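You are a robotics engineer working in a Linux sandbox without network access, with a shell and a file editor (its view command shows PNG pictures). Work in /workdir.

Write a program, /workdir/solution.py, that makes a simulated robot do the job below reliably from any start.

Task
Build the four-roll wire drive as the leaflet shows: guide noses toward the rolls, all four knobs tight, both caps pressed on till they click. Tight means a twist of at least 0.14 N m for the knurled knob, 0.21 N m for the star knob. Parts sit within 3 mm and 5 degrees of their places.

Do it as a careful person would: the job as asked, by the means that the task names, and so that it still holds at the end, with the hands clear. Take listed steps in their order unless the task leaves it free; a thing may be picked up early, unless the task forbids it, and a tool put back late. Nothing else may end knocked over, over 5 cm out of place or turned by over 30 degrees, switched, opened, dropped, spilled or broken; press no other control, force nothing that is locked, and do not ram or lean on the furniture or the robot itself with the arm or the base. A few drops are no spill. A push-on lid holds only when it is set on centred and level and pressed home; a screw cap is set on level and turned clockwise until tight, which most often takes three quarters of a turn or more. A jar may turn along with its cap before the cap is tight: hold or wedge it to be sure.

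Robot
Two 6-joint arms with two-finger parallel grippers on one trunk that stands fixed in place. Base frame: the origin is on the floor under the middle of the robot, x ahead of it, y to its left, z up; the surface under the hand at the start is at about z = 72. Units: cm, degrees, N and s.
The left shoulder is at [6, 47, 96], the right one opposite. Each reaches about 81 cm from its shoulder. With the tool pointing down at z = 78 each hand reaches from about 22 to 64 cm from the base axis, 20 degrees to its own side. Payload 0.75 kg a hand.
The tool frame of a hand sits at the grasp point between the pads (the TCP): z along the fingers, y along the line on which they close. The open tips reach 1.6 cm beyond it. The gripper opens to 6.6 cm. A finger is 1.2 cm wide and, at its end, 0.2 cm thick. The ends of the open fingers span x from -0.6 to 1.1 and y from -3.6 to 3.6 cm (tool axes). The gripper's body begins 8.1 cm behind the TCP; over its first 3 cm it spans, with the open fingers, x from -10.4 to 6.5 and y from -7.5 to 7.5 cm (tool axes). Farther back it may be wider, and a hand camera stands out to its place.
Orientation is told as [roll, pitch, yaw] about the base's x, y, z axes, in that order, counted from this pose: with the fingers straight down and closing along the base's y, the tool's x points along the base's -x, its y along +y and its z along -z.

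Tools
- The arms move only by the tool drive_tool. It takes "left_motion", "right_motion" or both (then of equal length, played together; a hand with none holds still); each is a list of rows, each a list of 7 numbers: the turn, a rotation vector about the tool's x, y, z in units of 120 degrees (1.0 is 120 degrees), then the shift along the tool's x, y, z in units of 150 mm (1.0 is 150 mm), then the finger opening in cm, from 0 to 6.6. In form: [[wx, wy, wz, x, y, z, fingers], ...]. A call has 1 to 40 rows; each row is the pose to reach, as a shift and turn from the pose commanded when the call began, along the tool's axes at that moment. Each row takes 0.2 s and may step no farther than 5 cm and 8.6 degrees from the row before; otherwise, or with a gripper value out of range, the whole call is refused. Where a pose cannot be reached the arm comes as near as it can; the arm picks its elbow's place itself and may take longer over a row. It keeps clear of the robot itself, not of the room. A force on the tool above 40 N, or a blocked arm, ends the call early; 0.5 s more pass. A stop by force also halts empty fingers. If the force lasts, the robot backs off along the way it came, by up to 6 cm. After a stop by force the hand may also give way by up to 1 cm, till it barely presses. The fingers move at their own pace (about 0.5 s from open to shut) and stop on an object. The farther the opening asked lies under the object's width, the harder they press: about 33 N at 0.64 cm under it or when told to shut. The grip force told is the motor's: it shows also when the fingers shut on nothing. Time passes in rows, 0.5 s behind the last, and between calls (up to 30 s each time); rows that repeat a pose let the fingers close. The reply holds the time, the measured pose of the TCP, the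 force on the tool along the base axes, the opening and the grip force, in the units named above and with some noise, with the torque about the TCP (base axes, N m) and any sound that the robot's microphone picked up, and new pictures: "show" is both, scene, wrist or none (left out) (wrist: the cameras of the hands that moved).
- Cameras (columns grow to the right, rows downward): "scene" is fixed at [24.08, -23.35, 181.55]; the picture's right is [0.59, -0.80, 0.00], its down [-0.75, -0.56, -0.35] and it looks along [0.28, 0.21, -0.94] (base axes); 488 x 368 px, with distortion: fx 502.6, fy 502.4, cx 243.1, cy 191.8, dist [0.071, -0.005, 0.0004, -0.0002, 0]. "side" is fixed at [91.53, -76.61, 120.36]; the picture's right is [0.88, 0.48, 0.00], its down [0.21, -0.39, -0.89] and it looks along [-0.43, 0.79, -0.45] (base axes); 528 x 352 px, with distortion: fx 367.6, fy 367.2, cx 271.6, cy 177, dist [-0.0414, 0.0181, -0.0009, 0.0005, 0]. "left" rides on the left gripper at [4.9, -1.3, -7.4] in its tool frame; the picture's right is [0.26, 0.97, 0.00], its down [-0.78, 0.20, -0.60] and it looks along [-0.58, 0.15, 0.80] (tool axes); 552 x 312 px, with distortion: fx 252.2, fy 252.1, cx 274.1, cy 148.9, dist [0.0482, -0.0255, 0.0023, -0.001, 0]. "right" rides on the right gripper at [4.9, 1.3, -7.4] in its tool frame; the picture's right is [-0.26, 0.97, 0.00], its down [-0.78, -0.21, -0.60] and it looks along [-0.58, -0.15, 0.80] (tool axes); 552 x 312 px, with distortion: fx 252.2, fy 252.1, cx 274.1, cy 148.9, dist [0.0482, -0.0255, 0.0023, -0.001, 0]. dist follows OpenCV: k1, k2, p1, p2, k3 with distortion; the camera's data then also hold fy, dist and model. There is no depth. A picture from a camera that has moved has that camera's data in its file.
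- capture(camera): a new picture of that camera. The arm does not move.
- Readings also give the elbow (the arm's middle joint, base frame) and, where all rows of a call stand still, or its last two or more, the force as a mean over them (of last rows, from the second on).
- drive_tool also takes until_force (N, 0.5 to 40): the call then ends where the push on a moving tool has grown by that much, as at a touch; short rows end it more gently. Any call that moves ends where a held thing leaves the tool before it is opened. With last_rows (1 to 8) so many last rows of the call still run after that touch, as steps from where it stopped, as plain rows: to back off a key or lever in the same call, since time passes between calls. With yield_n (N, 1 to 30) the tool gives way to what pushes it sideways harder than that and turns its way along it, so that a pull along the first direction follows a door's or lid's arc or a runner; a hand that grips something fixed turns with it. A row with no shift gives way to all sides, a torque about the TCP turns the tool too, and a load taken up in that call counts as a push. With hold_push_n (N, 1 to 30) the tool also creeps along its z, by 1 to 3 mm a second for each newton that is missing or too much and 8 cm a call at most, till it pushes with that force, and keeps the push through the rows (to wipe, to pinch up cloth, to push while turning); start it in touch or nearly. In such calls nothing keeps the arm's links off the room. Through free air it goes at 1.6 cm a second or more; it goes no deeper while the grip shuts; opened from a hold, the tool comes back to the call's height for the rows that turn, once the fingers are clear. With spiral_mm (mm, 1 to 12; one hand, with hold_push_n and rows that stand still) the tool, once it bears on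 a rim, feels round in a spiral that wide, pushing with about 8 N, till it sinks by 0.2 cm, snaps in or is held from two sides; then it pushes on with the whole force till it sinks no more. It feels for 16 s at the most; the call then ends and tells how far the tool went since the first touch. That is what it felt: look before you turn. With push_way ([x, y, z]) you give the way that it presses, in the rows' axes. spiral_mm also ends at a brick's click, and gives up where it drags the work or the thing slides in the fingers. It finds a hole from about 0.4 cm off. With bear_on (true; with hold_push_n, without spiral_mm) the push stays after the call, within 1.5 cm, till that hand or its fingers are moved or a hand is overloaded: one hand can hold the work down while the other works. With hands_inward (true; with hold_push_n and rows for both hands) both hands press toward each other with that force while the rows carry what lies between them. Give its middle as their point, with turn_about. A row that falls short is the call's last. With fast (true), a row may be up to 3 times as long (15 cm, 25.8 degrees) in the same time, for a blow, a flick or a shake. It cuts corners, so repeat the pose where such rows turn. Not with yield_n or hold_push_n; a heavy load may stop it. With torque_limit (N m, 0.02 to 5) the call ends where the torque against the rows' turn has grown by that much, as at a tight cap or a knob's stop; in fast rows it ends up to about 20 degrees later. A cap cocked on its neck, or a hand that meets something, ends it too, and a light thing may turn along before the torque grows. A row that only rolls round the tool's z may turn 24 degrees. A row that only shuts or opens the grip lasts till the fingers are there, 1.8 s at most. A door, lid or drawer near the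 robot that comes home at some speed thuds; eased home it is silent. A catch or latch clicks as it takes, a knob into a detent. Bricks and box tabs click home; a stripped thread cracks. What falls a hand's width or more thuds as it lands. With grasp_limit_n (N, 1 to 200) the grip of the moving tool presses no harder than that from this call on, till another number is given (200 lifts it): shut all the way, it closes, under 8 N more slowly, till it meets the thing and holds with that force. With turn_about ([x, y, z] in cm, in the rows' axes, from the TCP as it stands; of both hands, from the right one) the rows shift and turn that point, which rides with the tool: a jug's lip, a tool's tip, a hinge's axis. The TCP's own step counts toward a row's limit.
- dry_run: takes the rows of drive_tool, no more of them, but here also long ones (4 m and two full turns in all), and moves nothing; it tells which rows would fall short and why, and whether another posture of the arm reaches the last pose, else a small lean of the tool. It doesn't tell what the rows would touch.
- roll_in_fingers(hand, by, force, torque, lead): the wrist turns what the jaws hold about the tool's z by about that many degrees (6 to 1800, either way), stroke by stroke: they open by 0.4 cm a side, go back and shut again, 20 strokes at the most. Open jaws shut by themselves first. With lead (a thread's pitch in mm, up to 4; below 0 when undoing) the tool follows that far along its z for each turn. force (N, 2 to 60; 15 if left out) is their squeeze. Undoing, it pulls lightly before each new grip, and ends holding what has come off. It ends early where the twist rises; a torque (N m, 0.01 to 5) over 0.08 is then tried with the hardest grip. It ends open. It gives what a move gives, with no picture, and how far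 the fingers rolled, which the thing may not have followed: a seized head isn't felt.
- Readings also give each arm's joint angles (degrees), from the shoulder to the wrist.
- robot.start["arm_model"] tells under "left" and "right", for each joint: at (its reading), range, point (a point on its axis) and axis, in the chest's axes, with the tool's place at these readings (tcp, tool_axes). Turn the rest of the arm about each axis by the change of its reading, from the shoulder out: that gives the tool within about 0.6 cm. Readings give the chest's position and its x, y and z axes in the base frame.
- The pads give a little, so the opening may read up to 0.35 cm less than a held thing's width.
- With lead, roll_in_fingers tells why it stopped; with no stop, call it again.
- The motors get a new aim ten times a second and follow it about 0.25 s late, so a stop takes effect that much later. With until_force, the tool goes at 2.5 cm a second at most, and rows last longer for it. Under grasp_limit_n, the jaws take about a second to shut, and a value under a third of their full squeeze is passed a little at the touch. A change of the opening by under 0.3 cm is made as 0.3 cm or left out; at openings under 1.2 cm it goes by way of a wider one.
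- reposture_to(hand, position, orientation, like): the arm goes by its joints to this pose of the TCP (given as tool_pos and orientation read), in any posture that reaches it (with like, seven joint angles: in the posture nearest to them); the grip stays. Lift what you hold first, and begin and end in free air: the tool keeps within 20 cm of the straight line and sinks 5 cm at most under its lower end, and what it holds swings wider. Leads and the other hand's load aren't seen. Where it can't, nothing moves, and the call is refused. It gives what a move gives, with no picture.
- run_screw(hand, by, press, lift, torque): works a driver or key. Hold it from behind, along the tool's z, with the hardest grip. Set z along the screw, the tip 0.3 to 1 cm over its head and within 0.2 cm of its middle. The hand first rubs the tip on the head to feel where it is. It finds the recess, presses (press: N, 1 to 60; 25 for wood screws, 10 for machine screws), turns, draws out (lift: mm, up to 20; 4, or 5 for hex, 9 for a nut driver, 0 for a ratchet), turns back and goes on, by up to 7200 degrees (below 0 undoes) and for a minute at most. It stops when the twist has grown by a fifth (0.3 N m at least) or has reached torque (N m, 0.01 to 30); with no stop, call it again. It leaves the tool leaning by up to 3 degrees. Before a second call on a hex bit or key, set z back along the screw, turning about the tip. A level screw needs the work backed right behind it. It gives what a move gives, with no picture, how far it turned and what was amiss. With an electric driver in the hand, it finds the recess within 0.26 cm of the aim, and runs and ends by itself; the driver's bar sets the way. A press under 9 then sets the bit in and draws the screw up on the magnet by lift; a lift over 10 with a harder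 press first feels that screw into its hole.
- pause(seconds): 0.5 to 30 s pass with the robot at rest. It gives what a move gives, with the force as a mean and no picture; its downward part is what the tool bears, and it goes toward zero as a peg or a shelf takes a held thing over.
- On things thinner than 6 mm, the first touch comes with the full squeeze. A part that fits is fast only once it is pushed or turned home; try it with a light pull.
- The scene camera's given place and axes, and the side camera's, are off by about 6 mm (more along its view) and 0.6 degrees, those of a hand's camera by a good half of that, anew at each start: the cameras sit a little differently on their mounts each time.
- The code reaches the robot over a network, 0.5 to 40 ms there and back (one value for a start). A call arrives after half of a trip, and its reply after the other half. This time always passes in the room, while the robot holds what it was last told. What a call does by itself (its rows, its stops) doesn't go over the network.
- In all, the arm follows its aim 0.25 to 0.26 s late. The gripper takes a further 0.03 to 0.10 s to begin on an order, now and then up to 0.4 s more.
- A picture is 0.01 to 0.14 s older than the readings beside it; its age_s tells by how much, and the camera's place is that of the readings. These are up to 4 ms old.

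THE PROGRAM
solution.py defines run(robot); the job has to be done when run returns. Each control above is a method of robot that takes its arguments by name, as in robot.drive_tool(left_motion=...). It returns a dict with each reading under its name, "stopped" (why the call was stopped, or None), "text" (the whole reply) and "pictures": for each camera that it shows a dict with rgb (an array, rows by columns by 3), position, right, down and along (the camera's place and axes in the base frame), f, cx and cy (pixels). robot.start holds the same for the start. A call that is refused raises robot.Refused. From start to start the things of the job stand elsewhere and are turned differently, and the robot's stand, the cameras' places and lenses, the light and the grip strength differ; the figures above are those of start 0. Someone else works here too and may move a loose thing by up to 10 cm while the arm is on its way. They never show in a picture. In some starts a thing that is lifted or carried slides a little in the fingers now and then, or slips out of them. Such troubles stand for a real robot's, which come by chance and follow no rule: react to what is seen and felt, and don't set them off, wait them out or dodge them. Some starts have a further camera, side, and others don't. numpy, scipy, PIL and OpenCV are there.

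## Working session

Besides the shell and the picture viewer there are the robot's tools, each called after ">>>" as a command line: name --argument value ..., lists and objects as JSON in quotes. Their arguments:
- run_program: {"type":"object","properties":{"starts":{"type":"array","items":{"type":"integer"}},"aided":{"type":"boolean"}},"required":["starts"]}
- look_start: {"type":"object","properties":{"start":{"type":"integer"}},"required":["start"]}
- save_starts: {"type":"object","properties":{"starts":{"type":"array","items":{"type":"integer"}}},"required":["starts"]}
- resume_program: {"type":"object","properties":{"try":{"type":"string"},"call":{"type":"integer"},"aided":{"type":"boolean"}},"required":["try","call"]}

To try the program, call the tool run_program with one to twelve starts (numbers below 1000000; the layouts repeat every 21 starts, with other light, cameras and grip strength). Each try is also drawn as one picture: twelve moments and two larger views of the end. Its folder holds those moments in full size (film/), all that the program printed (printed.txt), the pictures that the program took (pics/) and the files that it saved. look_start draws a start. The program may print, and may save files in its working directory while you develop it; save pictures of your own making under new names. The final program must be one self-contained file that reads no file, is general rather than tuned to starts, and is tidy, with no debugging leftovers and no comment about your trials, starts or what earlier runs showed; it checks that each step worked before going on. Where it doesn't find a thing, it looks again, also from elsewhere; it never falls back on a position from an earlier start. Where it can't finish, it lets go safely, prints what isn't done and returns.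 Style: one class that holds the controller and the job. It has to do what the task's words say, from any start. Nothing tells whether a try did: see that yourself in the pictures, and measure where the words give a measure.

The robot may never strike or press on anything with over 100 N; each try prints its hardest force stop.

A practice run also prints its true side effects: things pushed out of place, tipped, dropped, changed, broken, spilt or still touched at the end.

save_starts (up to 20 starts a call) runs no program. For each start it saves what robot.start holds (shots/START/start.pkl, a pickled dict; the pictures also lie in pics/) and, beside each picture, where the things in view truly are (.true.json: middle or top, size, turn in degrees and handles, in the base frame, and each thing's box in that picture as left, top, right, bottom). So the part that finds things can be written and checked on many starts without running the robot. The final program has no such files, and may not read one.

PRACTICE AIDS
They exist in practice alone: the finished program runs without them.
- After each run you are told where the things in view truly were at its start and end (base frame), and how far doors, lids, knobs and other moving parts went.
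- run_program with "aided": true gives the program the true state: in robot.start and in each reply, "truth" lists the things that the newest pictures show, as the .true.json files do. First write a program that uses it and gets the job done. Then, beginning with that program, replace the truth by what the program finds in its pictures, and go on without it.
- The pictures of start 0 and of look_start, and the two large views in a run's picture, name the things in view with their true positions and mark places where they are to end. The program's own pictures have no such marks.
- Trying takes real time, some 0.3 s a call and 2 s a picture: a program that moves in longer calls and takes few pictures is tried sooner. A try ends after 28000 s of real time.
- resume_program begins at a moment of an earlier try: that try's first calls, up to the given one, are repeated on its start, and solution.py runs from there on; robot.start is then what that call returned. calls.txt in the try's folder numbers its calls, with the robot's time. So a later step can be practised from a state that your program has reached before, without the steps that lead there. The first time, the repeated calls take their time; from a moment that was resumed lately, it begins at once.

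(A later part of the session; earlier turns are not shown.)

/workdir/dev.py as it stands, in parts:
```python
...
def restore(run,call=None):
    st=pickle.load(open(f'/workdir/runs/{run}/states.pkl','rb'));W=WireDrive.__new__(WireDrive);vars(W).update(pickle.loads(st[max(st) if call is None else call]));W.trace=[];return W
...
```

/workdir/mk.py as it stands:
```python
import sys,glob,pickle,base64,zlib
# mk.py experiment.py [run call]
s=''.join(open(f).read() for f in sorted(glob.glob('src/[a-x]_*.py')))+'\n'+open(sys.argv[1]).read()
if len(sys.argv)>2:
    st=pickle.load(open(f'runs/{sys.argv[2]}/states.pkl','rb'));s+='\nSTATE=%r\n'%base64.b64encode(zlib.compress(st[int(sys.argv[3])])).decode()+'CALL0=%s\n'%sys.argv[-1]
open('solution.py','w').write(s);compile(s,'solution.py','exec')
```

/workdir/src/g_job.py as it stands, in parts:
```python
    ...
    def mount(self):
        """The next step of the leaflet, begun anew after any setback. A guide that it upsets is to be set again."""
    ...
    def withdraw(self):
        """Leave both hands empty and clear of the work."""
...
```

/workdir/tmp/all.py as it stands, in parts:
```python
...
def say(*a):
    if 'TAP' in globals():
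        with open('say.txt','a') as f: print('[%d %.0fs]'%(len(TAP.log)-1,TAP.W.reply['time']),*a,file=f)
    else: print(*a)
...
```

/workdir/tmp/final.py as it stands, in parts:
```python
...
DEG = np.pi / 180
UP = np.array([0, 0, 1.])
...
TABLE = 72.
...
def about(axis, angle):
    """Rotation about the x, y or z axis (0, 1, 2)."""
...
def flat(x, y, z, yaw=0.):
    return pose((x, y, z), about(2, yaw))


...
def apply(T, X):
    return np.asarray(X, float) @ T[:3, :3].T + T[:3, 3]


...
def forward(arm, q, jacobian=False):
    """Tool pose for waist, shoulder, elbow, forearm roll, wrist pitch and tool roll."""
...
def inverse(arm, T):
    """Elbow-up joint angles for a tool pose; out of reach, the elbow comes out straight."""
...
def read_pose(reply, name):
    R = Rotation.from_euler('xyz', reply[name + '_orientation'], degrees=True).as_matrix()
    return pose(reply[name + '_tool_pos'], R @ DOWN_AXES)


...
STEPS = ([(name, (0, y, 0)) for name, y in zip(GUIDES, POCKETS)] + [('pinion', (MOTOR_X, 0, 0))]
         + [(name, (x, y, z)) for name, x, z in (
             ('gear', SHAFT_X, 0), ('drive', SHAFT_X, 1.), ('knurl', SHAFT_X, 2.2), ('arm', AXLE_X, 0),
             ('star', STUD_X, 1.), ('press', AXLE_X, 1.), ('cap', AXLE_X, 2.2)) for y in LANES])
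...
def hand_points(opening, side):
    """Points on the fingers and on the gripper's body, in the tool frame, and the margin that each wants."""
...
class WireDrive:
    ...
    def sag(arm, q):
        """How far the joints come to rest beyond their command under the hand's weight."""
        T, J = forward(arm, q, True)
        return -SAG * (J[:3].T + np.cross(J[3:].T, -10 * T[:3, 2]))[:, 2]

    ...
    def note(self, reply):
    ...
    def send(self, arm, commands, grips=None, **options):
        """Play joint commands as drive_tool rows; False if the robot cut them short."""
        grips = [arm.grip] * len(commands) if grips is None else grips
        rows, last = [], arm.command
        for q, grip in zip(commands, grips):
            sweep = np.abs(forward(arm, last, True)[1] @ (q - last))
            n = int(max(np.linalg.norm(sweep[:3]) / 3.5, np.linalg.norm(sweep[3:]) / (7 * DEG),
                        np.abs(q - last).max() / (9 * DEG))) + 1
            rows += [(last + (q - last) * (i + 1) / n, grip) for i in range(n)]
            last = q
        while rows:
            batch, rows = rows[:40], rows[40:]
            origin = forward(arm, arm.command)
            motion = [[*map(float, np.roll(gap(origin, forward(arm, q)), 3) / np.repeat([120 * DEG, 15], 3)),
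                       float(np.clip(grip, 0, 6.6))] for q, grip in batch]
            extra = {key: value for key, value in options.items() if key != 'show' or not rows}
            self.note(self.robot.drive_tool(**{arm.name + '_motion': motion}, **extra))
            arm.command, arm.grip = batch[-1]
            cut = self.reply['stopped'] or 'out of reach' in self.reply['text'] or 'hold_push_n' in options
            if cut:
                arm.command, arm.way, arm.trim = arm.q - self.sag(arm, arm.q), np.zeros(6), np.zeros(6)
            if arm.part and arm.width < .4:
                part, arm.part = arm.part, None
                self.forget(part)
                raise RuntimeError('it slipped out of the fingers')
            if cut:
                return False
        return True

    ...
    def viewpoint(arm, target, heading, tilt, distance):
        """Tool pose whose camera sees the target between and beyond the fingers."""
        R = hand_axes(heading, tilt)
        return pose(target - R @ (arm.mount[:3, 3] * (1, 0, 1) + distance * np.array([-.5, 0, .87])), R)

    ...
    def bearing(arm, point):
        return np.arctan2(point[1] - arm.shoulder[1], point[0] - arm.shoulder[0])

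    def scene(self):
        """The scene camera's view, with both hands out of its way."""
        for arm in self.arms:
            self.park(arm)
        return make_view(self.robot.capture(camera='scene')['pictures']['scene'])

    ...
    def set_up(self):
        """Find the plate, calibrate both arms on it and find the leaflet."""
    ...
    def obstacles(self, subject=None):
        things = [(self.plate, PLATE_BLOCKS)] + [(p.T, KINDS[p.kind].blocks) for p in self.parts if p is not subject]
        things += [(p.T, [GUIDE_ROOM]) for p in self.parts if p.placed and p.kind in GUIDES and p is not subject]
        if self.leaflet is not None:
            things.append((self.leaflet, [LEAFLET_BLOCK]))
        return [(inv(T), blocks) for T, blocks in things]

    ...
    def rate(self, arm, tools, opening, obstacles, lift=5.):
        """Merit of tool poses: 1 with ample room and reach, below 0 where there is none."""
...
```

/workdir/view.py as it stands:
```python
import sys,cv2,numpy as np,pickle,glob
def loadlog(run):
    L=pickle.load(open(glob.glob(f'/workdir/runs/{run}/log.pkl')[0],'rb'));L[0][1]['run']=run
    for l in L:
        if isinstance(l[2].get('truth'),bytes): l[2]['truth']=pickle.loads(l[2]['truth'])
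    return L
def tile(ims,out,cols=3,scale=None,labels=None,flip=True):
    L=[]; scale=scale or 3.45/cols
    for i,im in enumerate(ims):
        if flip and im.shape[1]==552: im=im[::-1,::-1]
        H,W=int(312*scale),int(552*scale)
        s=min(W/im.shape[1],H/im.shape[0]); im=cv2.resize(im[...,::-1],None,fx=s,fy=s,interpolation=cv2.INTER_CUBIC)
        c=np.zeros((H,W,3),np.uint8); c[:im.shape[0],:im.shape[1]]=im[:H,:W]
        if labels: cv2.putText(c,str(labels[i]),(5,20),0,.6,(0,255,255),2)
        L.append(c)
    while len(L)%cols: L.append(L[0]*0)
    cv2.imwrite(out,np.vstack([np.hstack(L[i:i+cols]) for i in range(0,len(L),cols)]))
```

View /workdir/runs/037_start109/film.png

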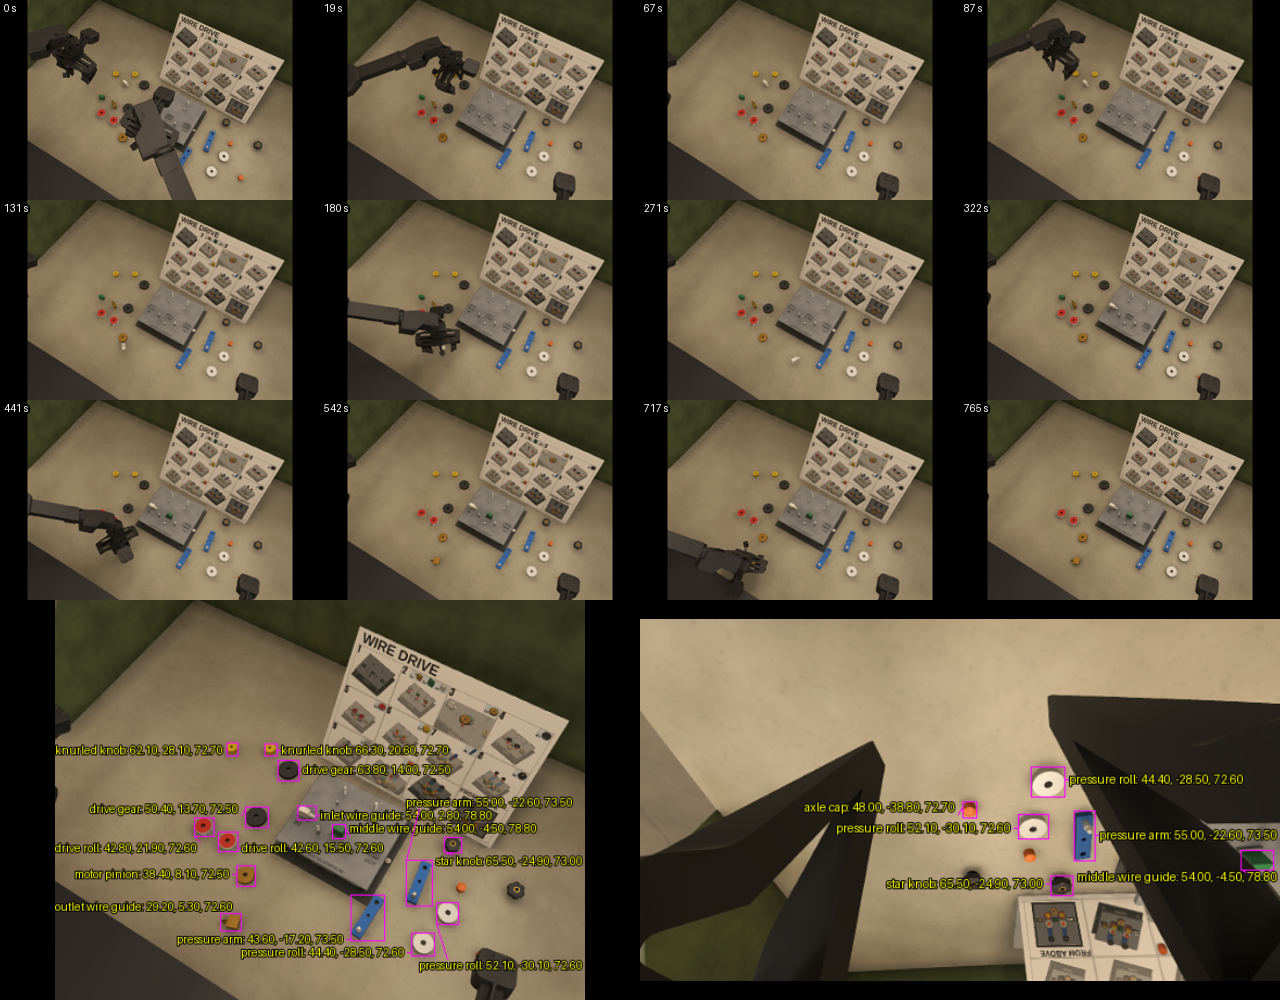

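```bash
cd /workdir; cat > exp38.py <<'EOF'
def experiment(R,W):
    W.set_up()
    for _ in range(3): say('RESULT',W.mount())
    W.withdraw()
EOF
python mk.py exp38.py; cat > t111.py <<'EOF'
import sys,dev
from dev import *
dev.say=lambda *a:None
W=restore('036_start76');W.parts=[]
for a in W.arms: a.part=None
for P in ((29.2,5.3),(26,0),(24,8),(32,0),(30,15),(22,25),(22,40)):
  T=flat(*P,TABLE)
  for arm in W.arms:
    s=''
    for side,st in ((-45,-6),(45,-6),(0,18),(-80,18),(80,18)):
        hs=W.bearing(arm,T[:3,3])+side*DEG*np.array([1,.7,.4])
        poses=[W.viewpoint(arm,apply(T,UP),h,t*DEG,d) for h in hs for t in range(st,49,6) for d in (16,19)]
        m=W.rate(arm,poses,6.6,W.obstacles());i=np.argmax(np.minimum(m,.6));X=poses[i]
        s+=' | %d: %.2f w%.0f'%(side,m[i],np.hypot(*(X[:2,3]-arm.links[-1]*X[:2,2])))
    print(P,arm.name,s)
EOF
python t111.py
```

```text
(29.2, 5.3) left  | -45: 0.99 w30 | 45: 1.00 w29 | 0: 0.62 w28 | -80: 0.99 w40 | 80: 0.86 w22
(29.2, 5.3) right  | -45: 1.00 w29 | 45: 1.00 w30 | 0: 1.00 w25 | -80: -0.69 w20 | 80: 0.99 w39
(26, 0) left  | -45: 1.00 w26 | 45: 1.00 w26 | 0: 0.91 w24 | -80: 0.99 w36 | 80: -1.92 w18
(26, 0) right  | -45: 1.00 w25 | 45: 1.00 w26 | 0: 0.66 w24 | -80: -1.97 w18 | 80: 0.99 w36
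(24, 8) left  | -45: 0.99 w25 | 45: 1.00 w25 | 0: 0.18 w27 | -80: 0.99 w36 | 80: 0.23 w21
(24, 8) right  | -45: 1.00 w25 | 45: 1.00 w25 | 0: -0.11 w21 | -80: -3.28 w16 | 80: 0.99 w34
(32, 0) left  | -45: 1.00 w32 | 45: 1.00 w32 | 0: 1.00 w28 | -80: 0.99 w41 | 80: 0.99 w23
(32, 0) right  | -45: 1.00 w31 | 45: 1.00 w32 | 0: 0.99 w28 | -80: 0.99 w23 | 80: 0.99 w42
(30, 15) left  | -45: 0.99 w34 | 45: 1.00 w33 | 0: -0.06 w34 | -80: 0.98 w44 | 80: 0.95 w22
(30, 15) right  | -45: 0.99 w23 | 45: 0.99 w36 | 0: 1.00 w26 | -80: 0.99 w22 | 80: 0.78 w41
(22, 25) left  | -45: 0.99 w33 | 45: 1.00 w33 | 0: -0.84 w39 | -80: 0.98 w45 | 80: 0.98 w23
(22, 25) right  | -45: -1.24 w32 | 45: 0.98 w29 | 0: -0.13 w21 | -80: -1.68 w20 | 80: 0.98 w29
(22, 40) left  | -45: 0.57 w47 | 45: 0.59 w45 | 0: -3.50 w50 | -80: 0.94 w57 | 80: 0.98 w34
(22, 40) right  | -45: -1.42 w44 | 45: -1.42 w44 | 0: -1.77 w33 | -80: -1.80 w33 | 80: -1.80 w38
```

>>> run_program --starts '[109]' --aided true

```text
start 109: the program ran to its end; ended at 390 s after 141 calls; force stops 0; side effects: none; picture: runs/038_start109/film.png
truly, at the start (base frame, cm): motor pinion middle [38.4, 8.1, 72.5], turned -73.0 degrees; inlet wire guide middle [59.8, 20.9, 73.3], turned -107.0 degrees; middle wire guide middle [48.9, 26.1, 73.3], turned -74.0 degrees; outlet wire guide middle [48.8, 19.8, 73.3], turned -119.0 degrees; drive gear middle [50.4, 13.7, 72.5], turned -109.0 degrees; drive roll middle [42.6, 15.5, 72.6], turned -58.0 degrees; pressure arm middle [43.6, -17.2, 73.5], turned -93.0 degrees; pressure roll middle [44.4, -28.5, 72.6], turned -97.0 degrees; drive gear middle [63.8, 14.0, 72.5], turned -90.0 degrees; drive roll middle [42.8, 21.9, 72.6], turned -90.0 degrees; pressure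 arm middle [55.0, -22.6, 73.5], turned -84.0 degrees; pressure roll middle [52.1, -30.1, 72.6], turned -101.0 degrees; knurled knob middle [66.3, 20.6, 72.7], turned -80.0 degrees; star knob middle [65.5, -24.9, 73.0], turned -88.0 degrees; axle cap middle [48.0, -38.8, 72.7], turned -99.0 degrees; knurled knob middle [62.1, 28.1, 72.7], turned -98.0 degrees
truly, at the end (base frame, cm): motor pinion middle [38.4, 8.1, 72.5], turned -73.0 degrees; inlet wire guide middle [54.0, 2.9, 78.8], turned -90.0 degrees; middle wire guide middle [54.0, -4.5, 78.8], turned -90.0 degrees; outlet wire guide middle [54.0, -11.9, 78.8], turned -90.0 degrees; drive gear middle [50.4, 13.7, 72.5], turned -109.0 degrees; drive roll middle [42.6, 15.5, 72.6], turned -58.0 degrees; pressure arm middle [43.6, -17.2, 73.5], turned -93.0 degrees; pressure roll middle [44.4, -28.5, 72.6], turned -97.0 degrees; drive gear middle [63.8, 14.0, 72.5], turned -90.0 degrees; drive roll middle [42.8, 21.9, 72.6], turned -90.0 degrees; pressure arm middle [55.0, -22.6, 73.5], turned -84.0 degrees; pressure roll middle [52.1, -30.1, 72.6], turned -101.0 degrees; knurled knob middle [66.3, 20.6, 72.7], turned -80.0 degrees; star knob middle [65.5, -24.9, 73.0], turned -88.0 degrees; axle cap middle [48.0, -38.8, 72.7], turned -99.0 degrees; knurled knob middle [62.1, 28.1, 72.7], turned -98.0 degrees
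== mark 141 end t 389.5
```

```bash
cd /workdir; cat > exp39.py <<'EOF'
def experiment(R,W):
    W.note(R.pause(seconds=.5))
    for a in W.arms: a.command=a.q-W.sag(a,a.q);a.way=np.zeros(6);a.trim=np.zeros(6);a.parked=False;a.grip=6.6
    W.parts=[p for p in W.parts if p.kind!='outlet'];W.steps=list(STEPS[2:]);W.reference=W.scene();W.last_places=[np.array([33.,3.])]
    say('RESULT',W.mount())
    W.withdraw()
EOF
python mk.py exp39.py 038_start109 141; python lint.py
```

```text
undefined TAP in say
unused ['__init__', 'truepose', 'run', 'STATE', 'CALL0']
```

>>> resume_program --try "037_start109" --call 160 --aided true

```text
start 109: the program ran to its end; ended at 778 s after 91 calls; force stops 0; side effects: none; picture: runs/039_start109/film.png
truly, at the start (base frame, cm): motor pinion middle [38.4, 8.1, 72.5], turned -73.0 degrees; inlet wire guide middle [59.8, 20.9, 73.3], turned -107.0 degrees; middle wire guide middle [48.9, 26.1, 73.3], turned -74.0 degrees; outlet wire guide middle [48.8, 19.8, 73.3], turned -119.0 degrees; drive gear middle [50.4, 13.7, 72.5], turned -109.0 degrees; drive roll middle [42.6, 15.5, 72.6], turned -58.0 degrees; pressure arm middle [43.6, -17.2, 73.5], turned -93.0 degrees; pressure roll middle [44.4, -28.5, 72.6], turned -97.0 degrees; drive gear middle [63.8, 14.0, 72.5], turned -90.0 degrees; drive roll middle [42.8, 21.9, 72.6], turned -90.0 degrees; pressure arm middle [55.0, -22.6, 73.5], turned -84.0 degrees; pressure roll middle [52.1, -30.1, 72.6], turned -101.0 degrees; knurled knob middle [66.3, 20.6, 72.7], turned -80.0 degrees; star knob middle [65.5, -24.9, 73.0], turned -88.0 degrees; axle cap middle [48.0, -38.8, 72.7], turned -99.0 degrees; knurled knob middle [62.1, 28.1, 72.7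], turned -98.0 degrees
truly, at the end (base frame, cm): motor pinion middle [38.4, 8.1, 72.5], turned -73.0 degrees; inlet wire guide middle [54.0, 2.8, 78.8], turned -89.0 degrees; middle wire guide middle [54.0, -4.5, 78.8], turned -90.0 degrees; outlet wire guide middle [54.0, -11.8, 78.8], turned -90.0 degrees; drive gear middle [50.4, 13.7, 72.5], turned -109.0 degrees; drive roll middle [42.6, 15.5, 72.6], turned -58.0 degrees; pressure arm middle [43.6, -17.2, 73.5], turned -93.0 degrees; pressure roll middle [44.4, -28.5, 72.6], turned -97.0 degrees; drive gear middle [63.8, 14.0, 72.5], turned -90.0 degrees; drive roll middle [42.8, 21.9, 72.6], turned -90.0 degrees; pressure arm middle [55.0, -22.6, 73.5], turned -84.0 degrees; pressure roll middle [52.1, -30.1, 72.6], turned -101.0 degrees; knurled knob middle [66.3, 20.6, 72.7], turned -80.0 degrees; star knob middle [65.5, -24.9, 73.0], turned -88.0 degrees; axle cap middle [48.0, -38.8, 72.7], turned -99.0 degrees; knurled knob middle [62.1, 28.1, 72.7], turned -98.0 degrees
outlet guide: the hand was stopped on its way
== mark 232 end t 777.8
```

```bash
cd /workdir; cut -c1-330 runs/039_start109/say.txt | grep -v -E " plate | h [0-9-]|hover" | head -50; sed -n 186,215p runs/037_start109/calls.txt | tr '\n' ';' | sed 's/drive_tool//g'
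```

```text
[147 489s] survey right [25.90  0.74 90.86] 18 [0.69]
[149 500s] examine outlet [-0.98 -0.21  0.00] lead 0.37 share 0.84 like 0.63 [([29.2, 5.3, 72.6], 90)]
[150 512s] examine outlet [-0.98 -0.21  0.00] lead 0.74 share 0.89 like 0.56 [([29.2, 5.3, 72.6], 90)]
[153 534s] first 0.93 55 0.6 [0.03 0.03 0.17 0.90 0.00 0.00]
[153 534s] plan outlet right relay tip 0.16 0.21
[154 534s] STOPPED None ["right hand out of reach, approached as far as the arm can: row 4 (row 4: the arm would meet the robot's body; short by 0.6 cm and 1.0 degrees)"]
[155 536s] STOPPED None ["right hand out of reach, approached as far as the arm can: row 20 (row 20: the arm would meet the robot's body; short by 0.4 cm and 0.0 degrees)"]
[155 540s] SETBACK outlet the hand was stopped on its way
[158 546s] first 0.93 55 0.58 [ 0.14 -0.01 -0.05 -0.32  0.00  0.00]
[158 546s] plan outlet right relay tip 0.21 0.05
[159 554s] second 0.89 108 [ 0.03 -0.03 -0.03  0.33  0.00  0.00]
[163 561s] down miss [-0.12 -0.24 -0.25]
[164 562s] width 2.5 23.8 [-0.15 -0.20 -0.27]
[164 562s] seat merit 0.94
[171 580s] release 5.1499999999999995 [ 0.05  0.08 -0.01]
[173 585s] examine outlet [0.50 0.87 0.00] lead 0.43 share 0.88 like 0.44 [([38.1, -3.6, 72.6], 90)]
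[174 596s] examine outlet [0.50 0.87 0.00] lead 0.73 share 0.79 like 0.51 [([38.1, -3.6, 72.6], 90)]
[176 614s] first 0.96 55 0.55 [-0.16 -0.18  0.08 -0.59  0.00  0.00]
[176 614s] plan outlet left relay tip 0.12 0.05
[177 622s] second 0.85 115 [ 0.20  0.03 -0.09 -0.16  0.00  0.00]
[181 629s] down miss [-0.05  0.27 -0.30]
[182 630s] width 2.5 23.8 [-0.02  0.25 -0.29]
[182 630s] seat merit 0.86
[189 645s] release 5.1499999999999995 [ 0.12 -0.13 -0.02]
[191 650s] examine outlet [ 0.50 -0.87  0.00] lead 0.20 share 0.90 like 0.62 [([33.1, 0.6, 72.6], 90)]
[192 661s] examine outlet [ 0.50 -0.87  0.00] lead 0.42 share 0.71 like 0.47 [([33.1, 0.6, 72.6], 90)]
[194 680s] first 0.79 55 0.59 [ 0.06  0.08 -0.01  0.46  0.00  0.00]
[194 680s] plan outlet right relay tip 0.58 0.69
[195 686s] second 0.86 110 [ 0.14  0.02  0.08 -0.27  0.00  0.00]
[198 691s] down miss [-0.10 -0.04  0.01]
[199 692s] width 3.4 24.6 [-0.07  0.09 -0.01]
[199 692s] seat merit 0.98
[206 710s] release 6.049999999999999 [ 0.00 -0.02 -0.01]
[208 715s] examine outlet [0.00 0.00 1.00] lead 0.18 share 0.84 like 0.57 [([30.9, -19.4, 73.3], 0)]
[209 725s] examine outlet [0.00 0.00 1.00] lead 0.52 share 0.88 like 0.52 [([30.9, -19.4, 73.3], 0)]
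[210 731s] first 0.88 48 0.51 [-0.02  0.10 -0.20  0.00  0.00 -0.15]
[210 731s] nose 2.50
[210 731s] plan outlet right   1.07 1.07
[211 732s] second 0.9 96 [-0.02 -0.01  0.06  0.00  0.00 -0.17]
[213 736s] down miss [-0.20 -0.08 -0.04]
[214 737s] width 1.11 24.1 [-0.17  0.06 -0.02]
[214 737s] seat merit 1.00
[217 750s] hold 0.8 92 [ 0.00  0.03 -0.00 -0.23 -0.52 -0.14] [0.55 0.05 2.62]
[222 757s] seated 0 [-0.09 -0.02  0.01 -0.26  0.08  0.16] [('outlet ', [54.0, -11.8, 78.8], -90.0, 1)]
[224 759s] release 3.7600000000000002 [ 0.02 -0.01  0.01]
[227 761s] confirm False 0.82 98 [-0.01  0.01  0.03  0.00  0.00 -0.33] [('outlet ', [54.0, -11.8, 78.8], -90.0, 0)]
[229 771s] guide 0 middle 0.89 43
[229 771s] guide 0 inlet 0.76 48
[229 771s] guide 0 outlet 0.84 48
[229 771s] DONE outlet 771.0
186 587.7 s ;187 590.1 s ;188 600.0 s ;189 602.9 s ;190 607.8 s ;191 616.0 s ;192 620.4 s ;193 621.5 s ;194 623.6 s ;195 632.4 s ;196 641.0 s ;197 643.5 s ;198 645.3 s ;199 649.9 s ;200 650.8 s ;201 652.9 s ;202 655.4 s ;203 657.4 s ;204 661.9 s ;205 662.8 s ;206 664.9 s ;207 667.3 s ;208 669.2 s ;209 674.0 s ;210 674.9 s ;211 677.0 s ;212 679.4 s ;213 681.4 s ;214 685.9 s ;215 686.8 s ;
```

```bash
cd /workdir; cat > t112.py <<'EOF'
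import sys,dev,glob,os,re
from dev import *
dev.say=lambda *a:None
def pts(arm,q):
    T=forward(arm,q);w=T[:3,3]-arm.links[-1]*T[:3,2];e=arm.shoulder+about(2,q[0])@about(1,q[1])[:,0]*arm.links[1]
    H=apply(T,hand_points(6.6,arm.side)[0]);h=H[np.hypot(*H[:,:2].T).argmin()];return T,w,e,h
for f in sorted(glob.glob('runs/0[23]*/say.txt')):
    ls=[l for l in open(f) if "robot's body" in l]
    if not ls: continue
    run=f.split('/')[1]
    try: L=loadlog(run);W=restore(run)
    except Exception as e: print(run,e);continue
    for l in ls[:4]:
        i=int(l[1:].split()[0]);name='left' if 'left hand' in l else 'right';arm=getattr(W,name)
        q=inverse(arm,read_pose(L[i][2],name));T,w,e,h=pts(arm,q)
        print(run,i,L[i][3]['note'],name,'q',(q/DEG).round(),'tcp',T[:3,3].round(1),'wrist',w.round(1),'r %.1f'%np.hypot(*w[:2]),'hand',h.round(1),'r %.1f'%np.hypot(*h[:2]),re.findall(r'short by [^)]*',l)[0])
EOF
python t112.py 2>&1 | sed 's/\.00//g' | cut -c1-260
```

```text
026_start13 111 relay middle right q [ 73 -33  64 -40  74 -64] tcp [32.10 -4.40 81.60] wrist [21.10  2 97.10] r 21.2 hand [16  0.70 96.60] r 16.0 short by 1.5 cm and 0.0 degrees
026_start13 112 relay middle right q [ 73 -34  65 -40  74 -65] tcp [32 -4.80 81.90] wrist [21  1.80 97.30] r 21.1 hand [15.90  0.40 96.80] r 15.9 short by 1.3 cm and 0.0 degrees
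027_start6 793 recover star right q [ 75 -20  62 -51  86 138] tcp [31.90 -9.10 75.90] wrist [19  2.20 86.10] r 19.1 hand [14  1.80 84.20] r 14.1 short by 0.4 cm and 0.0 degrees
028_start21 76 pick inlet left q [ -74  -36   94  106   29 -136] tcp [29.50 -0.40 74.90] wrist [17.40  8 88.40] r 19.1 hand [12.20  7.40 87.10] r 14.2 short by 0.3 cm and 0.0 degrees
028_start21 132 pick inlet left q [ -74  -36   94  104   29 -136] tcp [29.60 -0.10 75] wrist [17.40  8.10 88.50] r 19.2 hand [12.30  7.30 87.30] r 14.3 short by 0.6 cm and 0.0 degrees
029_start45 429 relay knurl left q [ -79  -20   55   63   51 -107] tcp [30.70 -9.20 76.70] wrist [16 -5.50 89.70] r 16.9 hand [13 -1.30 88.20] r 13.1 short by 0.7 cm and 0.0 degrees
029_start45 430 relay knurl left q [ -79  -20   55   62   51 -106] tcp [30.60 -8.90 76.60] wrist [15.90 -5.40 89.60] r 16.8 hand [12.90 -1.20 88.30] r 13.0 short by 1.1 cm and 0.0 degrees
029_start46 656 rescue cap left q [-81 -19  34  27  58 -64] tcp [ 23.60 -15.30  80.80] wrist [ 14.90 -10.20  98] r 18.1 hand [13.10 -5.20 98] r 14.0 short by 1.2 cm and 0.0 degrees
029_start46 657 rescue cap left q [-81 -19  33  26  60 -63] tcp [ 23.40 -15  80.80] wrist [ 15 -10.30  98.40] r 18.2 hand [13.20 -5.30 98.50] r 14.2 short by 1.8 cm and 0.0 degrees
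029_start46 702 rescue cap left q [-81 -19  33  27  58 -64] tcp [ 23.40 -15.40  80.90] wrist [ 14.90 -10.30  98.20] r 18.1 hand [13 -5.30 98.10] r 14.1 short by 1.4 cm and 0.0 degrees
029_start46 703 rescue cap left q [-81 -19  34  27  58 -63] tcp [ 23.40 -15  80.80] wrist [ 14.90 -10.20  98.30] r 18.0 hand [11.40 -8.20 98.30] r 14.0 short by 1.5 cm and 0.0 degrees
029_start48 332 recover arm right q [ 79 -22  60 -54  93 134] tcp [30.30 -7.10 80.20] wrist [16  3.90 88.80] r 16.5 hand [11.20  3 86.60] r 11.6 short by 0.8 cm and 0.0 degrees
029_start48 333 recover arm right q [ 79 -23  60 -54  93 132] tcp [30.10 -6.70 81.10] wrist [15.70  4.10 89.60] r 16.2 hand [10.90  3.20 87.50] r 11.4 short by 0.4 cm and 0.0 degrees
036_start82 222 pick drive right q [ 70 -28  64   1  28   3] tcp [26.60  9.60 75.10] wrist [23.60  1.20 92.90] r 23.6 hand [16.90  5.40 83.80] r 17.8 short by 0.5 cm and 0.0 degrees
039_start109 154 pick outlet right q [  69  -27   55  -16   53 -112] tcp [30.60  4.50 76.50] wrist [25.40  3 95.70] r 25.6 hand [17.90  2.10 84.30] r 18.0 short by 0.6 cm and 1.0 degrees
039_start109 155 pick outlet right q [  73  -31   61  -20   51 -108] tcp [27.50  4.40 77.50] wrist [21.50  2.70 96.50] r 21.7 hand [14  3.90 84.70] r 14.5 short by 0.4 cm and 0.0 degrees
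```

```bash
cd /workdir && ls && wc -l src/*.py && md5sum solution.py old/final_a.py
```

```text
base.py
chk.py
crop.py
dev.py
ed1.py
ed2.py
ed3.py
ed4.py
ed5.py
ed6.py
ed60.py
ed61.py
ed62.py
ed63.py
ed64.py
ed7.py
ed8.py
ed9.py
ed90.py
ed91.py
ed92.py
ed93.py
exp.py
exp2.py
exp3.py
exp30.py
exp31.py
exp32.py
exp33.py
exp34.py
exp35.py
exp36.py
exp37.py
exp38.py
exp39.py
exp4.py
full.py
kin.py
lib0.py
lint.py
mk.py
mont.py
old
pics
pm.py
pp.py
runs
seg.sh
shots
solution.py
src
st1.py
start0
strip.py
t10.py
t100.py
t101.py
t102.py
t103.py
t104.py
t105.py
t106.py
t107.py
t108.py
t109.py
t11.py
t110.py
t111.py
t112.py
t12.py
t13.py
t14.py
t15.py
t16.py
t17.py
t18.py
t19.py
t2.py
t20.py
t21.py
t22.py
t23.py
t24.py
t25.py
t26.py
t3.py
t30.py
t31.py
t32.py
t33.py
t34.py
t35.py
t36.py
t37.py
t38.py
t40.py
t41.py
t42.py
t43.py
t44.py
t45.py
t46.py
t47.py
t48.py
t49.py
t5.py
t50.py
t51.py
t52.py
t53.py
t6.py
t60.py
t61.py
t62.py
t63.py
t64.py
t65.py
t66.py
t67.py
t68.py
t69.py
t7.py
t70.py
t71.py
t72.py
t73.py
t74.py
t75.py
t76.py
t77.py
t78.py
t79.py
t8.py
t80.py
t81.py
t82.py
t83.py
t84.py
t85.py
t86.py
t87.py
t9.py
t90.py
t91.py
t92.py
t93.py
t94.py
t95.py
t96.py
t97.py
t98.py
t99.py
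tmp
view.py
vis.py
vw.py
   143 src/a_geom.py
   200 src/b_vis.py
   321 src/c_shape.py
   232 src/d_spot.py
   373 src/e_core.py
   184 src/f_plan.py
   693 src/g_job.py
    48 src/x_dev.py
  2194 total
271340d4aa4a2ffa70c7cf5cb57976a9  solution.py
ff5bad7da4d6289fbf4c4de6df830dd2  old/final_a.py
```

```bash
cd /workdir && cat src/f_plan.py
```

```text
    # ------------------------------------------------------------ choosing grasps

    def obstacles(self, subject=None):
        things = [(self.plate, PLATE_BLOCKS)] + [(p.T, KINDS[p.kind].blocks) for p in self.parts if p is not subject]
        things += [(p.T, [GUIDE_ROOM]) for p in self.parts if p.placed and p.kind in GUIDES and p is not subject]
        if self.leaflet is not None:
            things.append((self.leaflet, [LEAFLET_BLOCK]))
        return [(inv(T), blocks) for T, blocks in things]

    @staticmethod
    def clearance(arm, tools, opening, obstacles):
        """Room around the hand at each tool pose. What lies right under the fingertips counts less."""
        points, margins = hand_points(opening, arm.side)
        X = np.array([apply(T, points) for T in tools]) + .4 * UP
        room = X[..., 2] - TABLE
        for frame, blocks in obstacles:
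            Y = apply(frame, X)
            for block in blocks:
                near = distance(Y[:, 0], block) < 16
                room[near] = np.minimum(room[near], distance(Y[near], block))
        return (room - margins).min(1)

    def rate(self, arm, tools, opening, obstacles, lift=5.):
        """Merit of tool poses: 1 with ample room and reach, below 0 where there is none."""
        joints = [joints_for(arm, T) for T in tools]
        reach = np.array([min(reach_margin(q), reach_margin(joints_for(arm, lifted(T, lift))))
                          for q, T in zip(joints, tools)])
        wrists = np.array([T[:2, 3] - arm.links[-1] * T[:2, 2] for T in tools])
        merit = np.minimum((reach - 2) / 5, (np.hypot(*wrists.T) - TRUNK_ROOM) / 1.5).clip(None, 1)
        good = np.flatnonzero(merit > -.95)
        if len(good):
            room = self.clearance(arm, [tools[i] for i in good], opening, obstacles)
            merit[good] = np.minimum(merit[good], (room + .1) / .55)
        return merit - .04 * np.abs(np.array(joints)[:, 3])

    def stances(self, arm, name, T, tilt, spare, obstacles, skews=(0,)):
        """For each way to hold a part that stands at T: the best merit, the tool pose and the grip's width."""
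        period, best = round(KINDS[name].period / DEG) or 10, {}
        T = T if KINDS[name].period else flat(*T[:3, 3])
        for skew in skews:
            frame = T @ flat(0, 0, 0, skew * DEG)
            holds = [(heading % period, *grasp(name, heading * DEG, tilt))
                     for heading in range(0, 360, 90 if name in GUIDES else 10)
                     if abs(wrap(heading * DEG + yaw_of(frame) - self.bearing(arm, T[:3, 3]))) < 105 * DEG]
            for width in {hold[2] for hold in holds}:
                ways, tools = zip(*[(way, frame @ hold) for way, hold, its_width in holds if its_width == width])
                merits = self.rate(arm, tools, width + spare + .04 * abs(skew), obstacles)
                for way, tool, merit in zip(ways, tools, merits - .2 * (width != KINDS[name].width) - .015 * abs(skew)):
                    if merit > best.get(way, (-9,))[0]:
                        best[way] = merit, tool, width, skew
        return best

    def plan_move(self, part, goal, arms=None):
        """The best arm and grasp for one pick and place. On the way to the table a guide may be taken askew.
        On the way to the plate a pressure arm is gripped lengthwise, or it would pivot at a touch."""
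        if not upright(part.T):
            return self.plan_tip(part, arms)
        obstacles, best, name = self.obstacles(part), SimpleNamespace(merit=-9), part.kind
        skews = (0, -12, 12, -24, 24) if name in GUIDES and goal[2, 3] < TABLE + 1 else (0,)
        pivots = name == 'arm' and goal[2, 3] > TABLE + 1
        for arm in arms or self.arms:
            for tilt in np.arange(0, 55, 6) * DEG:
                puts = self.stances(arm, name, goal, tilt, .5, obstacles)
                if max([put[0] for put in puts.values()], default=-9) + .1 <= max(best.merit, -.5):
                    continue
                picks = self.stances(arm, name, part.T, tilt, .8, obstacles, skews)
                for way in picks.keys() & puts.keys():
                    merits = picks[way][0], puts[way][0]
                    merit = min(merits) + .1 * max(merits) - .25 * abs(tilt - 12 * DEG)
                    merit -= pivots * 1.5 * max(abs(np.cos(way * DEG)) - .3, 0)
                    if merit > best.merit:
                        _, tool, width, skew = picks[way]
                        best = SimpleNamespace(merit=merit, part=part, arm=arm, goal=goal, pick=tool, width=width,
                                               skew=skew * DEG)
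        return best

    def free_spots(self, part):
        """Places on the table between the robot and the plate with room for a part and the fingers."""
        spots = np.array([(x, y, TABLE) for x in np.arange(31, 46, 2.) for y in np.arange(-20, 21, 2.)])
        room = np.min([distance(apply(frame, spots + .1 * UP), block)
                       for frame, blocks in self.obstacles(part) for block in blocks], 0)
        return spots[room > (9 if part.kind == 'arm' else 5)]

    def leaning_merits(self, arm, spots, tilts, obstacles):
        """Frames at free places, turned several ways, and the merit of the hand at each tilt in each of them."""
        frames = [flat(*spot, self.bearing(arm, spot) + turn * DEG)
                  for spot in spots[::len(spots) // 20 + 1] for turn in range(-90, 91, 30)]
        holds = [pose(.85 * UP - R @ PAD, R) for R in (hand_axes(0, tilt) for tilt in tilts)]
        return frames, np.array([self.rate(arm, np.array(frames) @ hold, 4, obstacles) for hold in holds])

    def plan_tip(self, part, arms=None):
        """The best arm, grasp and free place to tip a fallen part toward upright, by picking it with the hand leaning
        one way and setting it down with the hand leaning the other. At worst it is only moved to where that can be."""
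        name, obstacles, best = part.kind, self.obstacles(part), SimpleNamespace(merit=-9)
        tilts = np.arange(-40, 55, 5) * DEG
        for arm in arms or self.arms:
            frames, puts = self.leaning_merits(arm, self.free_spots(part), tilts, obstacles)
            for lean, tool, width in ((tilt, *hold) for tilt in tilts for hold in tipping_grasps(name, part.T, tilt)):
                pick = self.rate(arm, [tool], width + .8, obstacles)[0] - .1 * abs(lean - 15 * DEG)
                held = inv(tool) @ part.T
                for tilt, put in zip(tilts, puts) if pick > best.merit else ():
                    T = pose(R=hand_axes(0, tilt) @ held[:3, :3])
                    rest = at_rest(name, T)
                    short, gain = np.arccos(min(unspun(name, T)[2, :3] @ rest[2, :3], 1)), rest[2, 2] - part.T[2, 2]
                    onward = 1 if upright(rest) else puts[1 if rest[0, 2] > 0 else -3]
                    merits = np.minimum(put, pick) - 1.2 * short
                    merits = (merits - .1 * (1 - np.clip(onward, -1, 1)) if gain > .3 else
                              np.minimum(merits, .05 * np.minimum(merits, onward)))
                    if merits.max() > best.merit and short < 20 * DEG and gain > -.1:
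                        best = SimpleNamespace(merit=merits.max(), part=part, arm=arm, pick=tool, width=width, skew=0.,
                                               goal=grounded(name, frames[merits.argmax()] @ T))
        return best

    def plan_relay(self, part, goal):
        """First leg of a move in two legs, by way of a free place on the table."""
        home, spots, options, period = part.T, self.free_spots(part), [], KINDS[part.kind].period
        turns = range(-180, 180, 30) if period > 2 else (0, 20, 40) if period else (0,)
        for place in ((38, 0), (38, -8), (38, 8), (45, np.copysign(20, home[1, 3]))):
            spot = spots[np.linalg.norm(spots[:, :2] - place, axis=1).argmin()]
            for turn in turns:
                part.T = flat(*spot, turn * DEG)
                options.append((self.plan_move(part, goal).merit, part.T))
        part.T, best = home, SimpleNamespace(merit=-9)
        for onward, T in sorted(options, key=lambda option: -option[0]):
            if onward > best.merit + .05:
                plan = self.plan_move(part, T)
                plan.merit = min(plan.merit, onward)
                best = max(best, plan, key=lambda p: p.merit)
        return best

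    def plan_leg(self, name, goal):
        """The next pick and place that brings a part of this kind to the goal, or nearer to it."""
        loose = self.loose(name)
        plan = max((self.plan_move(part, goal) for part in loose), key=lambda p: p.merit)
        for part in loose:
            if plan.merit < .3 and upright(part.T):
                relay = self.plan_relay(part, goal)
                plan = relay if relay.merit > plan.merit + .15 else plan
        if plan.merit < -.3:
            plan = max([plan] + [self.plan_clearing(part) for part in loose], key=lambda p: p.merit)
        if plan.merit < -.95:
            self.parts = [part for part in self.parts if part.placed]
            raise LookupError('no hand can get at it')
        return plan

    def plan_clearing(self, part):
        """The move that takes the nearest neighbour of a hemmed-in part to a free place."""
        def room(other):
            return cdist(hull_of(other.kind, other.T), hull_of(part.kind, part.T)).min()

        other = min((p for p in self.parts if p is not part and not p.placed), key=room, default=None)
        if other is None or room(other) > 6:
            return SimpleNamespace(merit=-9)
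        spots = self.free_spots(other)
        spots = spots[np.linalg.norm(spots - part.T[:3, 3], axis=1) > 11]
        plans = [self.plan_move(other, flat(*spot, yaw_of(other.T))) for spot in spots[::len(spots) // 5 + 1]]
        return max(plans, key=lambda plan: plan.merit, default=SimpleNamespace(merit=-9))

    def best_seat(self, arm, goals, least=-.45):
        """Among the goals and their like by symmetry, the one that the hand best reaches with its part."""
        period = KINDS[arm.part.kind].period or 10 * DEG
        seats = [goal @ flat(0, 0, 0, turn) for goal in goals for turn in np.arange(0, 2 * np.pi - .01, period)]
        merits = self.rate(arm, [seat @ inv(arm.held) for seat in seats], arm.width + .5, self.obstacles(arm.part))
        say('seat merit %.2f' % merits.max())
        return seats[merits.argmax()] if merits.max() > least else None

    def plan_strokes(self, part):
        """Arm, tilt and the headings between which the hand can turn a knob on its seat the farthest."""
        obstacles, axis, best = self.obstacles(part), pose(part.T[:3, 3]), SimpleNamespace(worth=-9)
        for arm in self.arms:
            headings = self.bearing(arm, axis[:3, 3]) + np.arange(-90, 91, 4) * DEG
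            for tilt in np.r_[0:42:6, 42:55:3] * DEG:
                tools = [axis @ grasp(part.kind, heading, tilt)[0] for heading in headings]
                merits = self.rate(arm, tools, KINDS[part.kind].width + 1, obstacles, 1.)
                for least in (.1, -.1, -.3):
                    for first, last in np.flatnonzero(np.diff(np.r_[0, merits > least, 0])).reshape(-1, 2):
                        middle, half = (headings[first] + headings[last - 1]) / 2, min((last - 1 - first) * 2, 55) * DEG
                        worth = half - .15 * tilt + 5 * least
                        if half > 7 * DEG and worth > best.worth:
                            best = SimpleNamespace(worth=worth, arm=arm, tilt=tilt, middle=middle, half=half)
        if best.worth == -9:
            raise RuntimeError('no hand has room to turn it')
        return best
```

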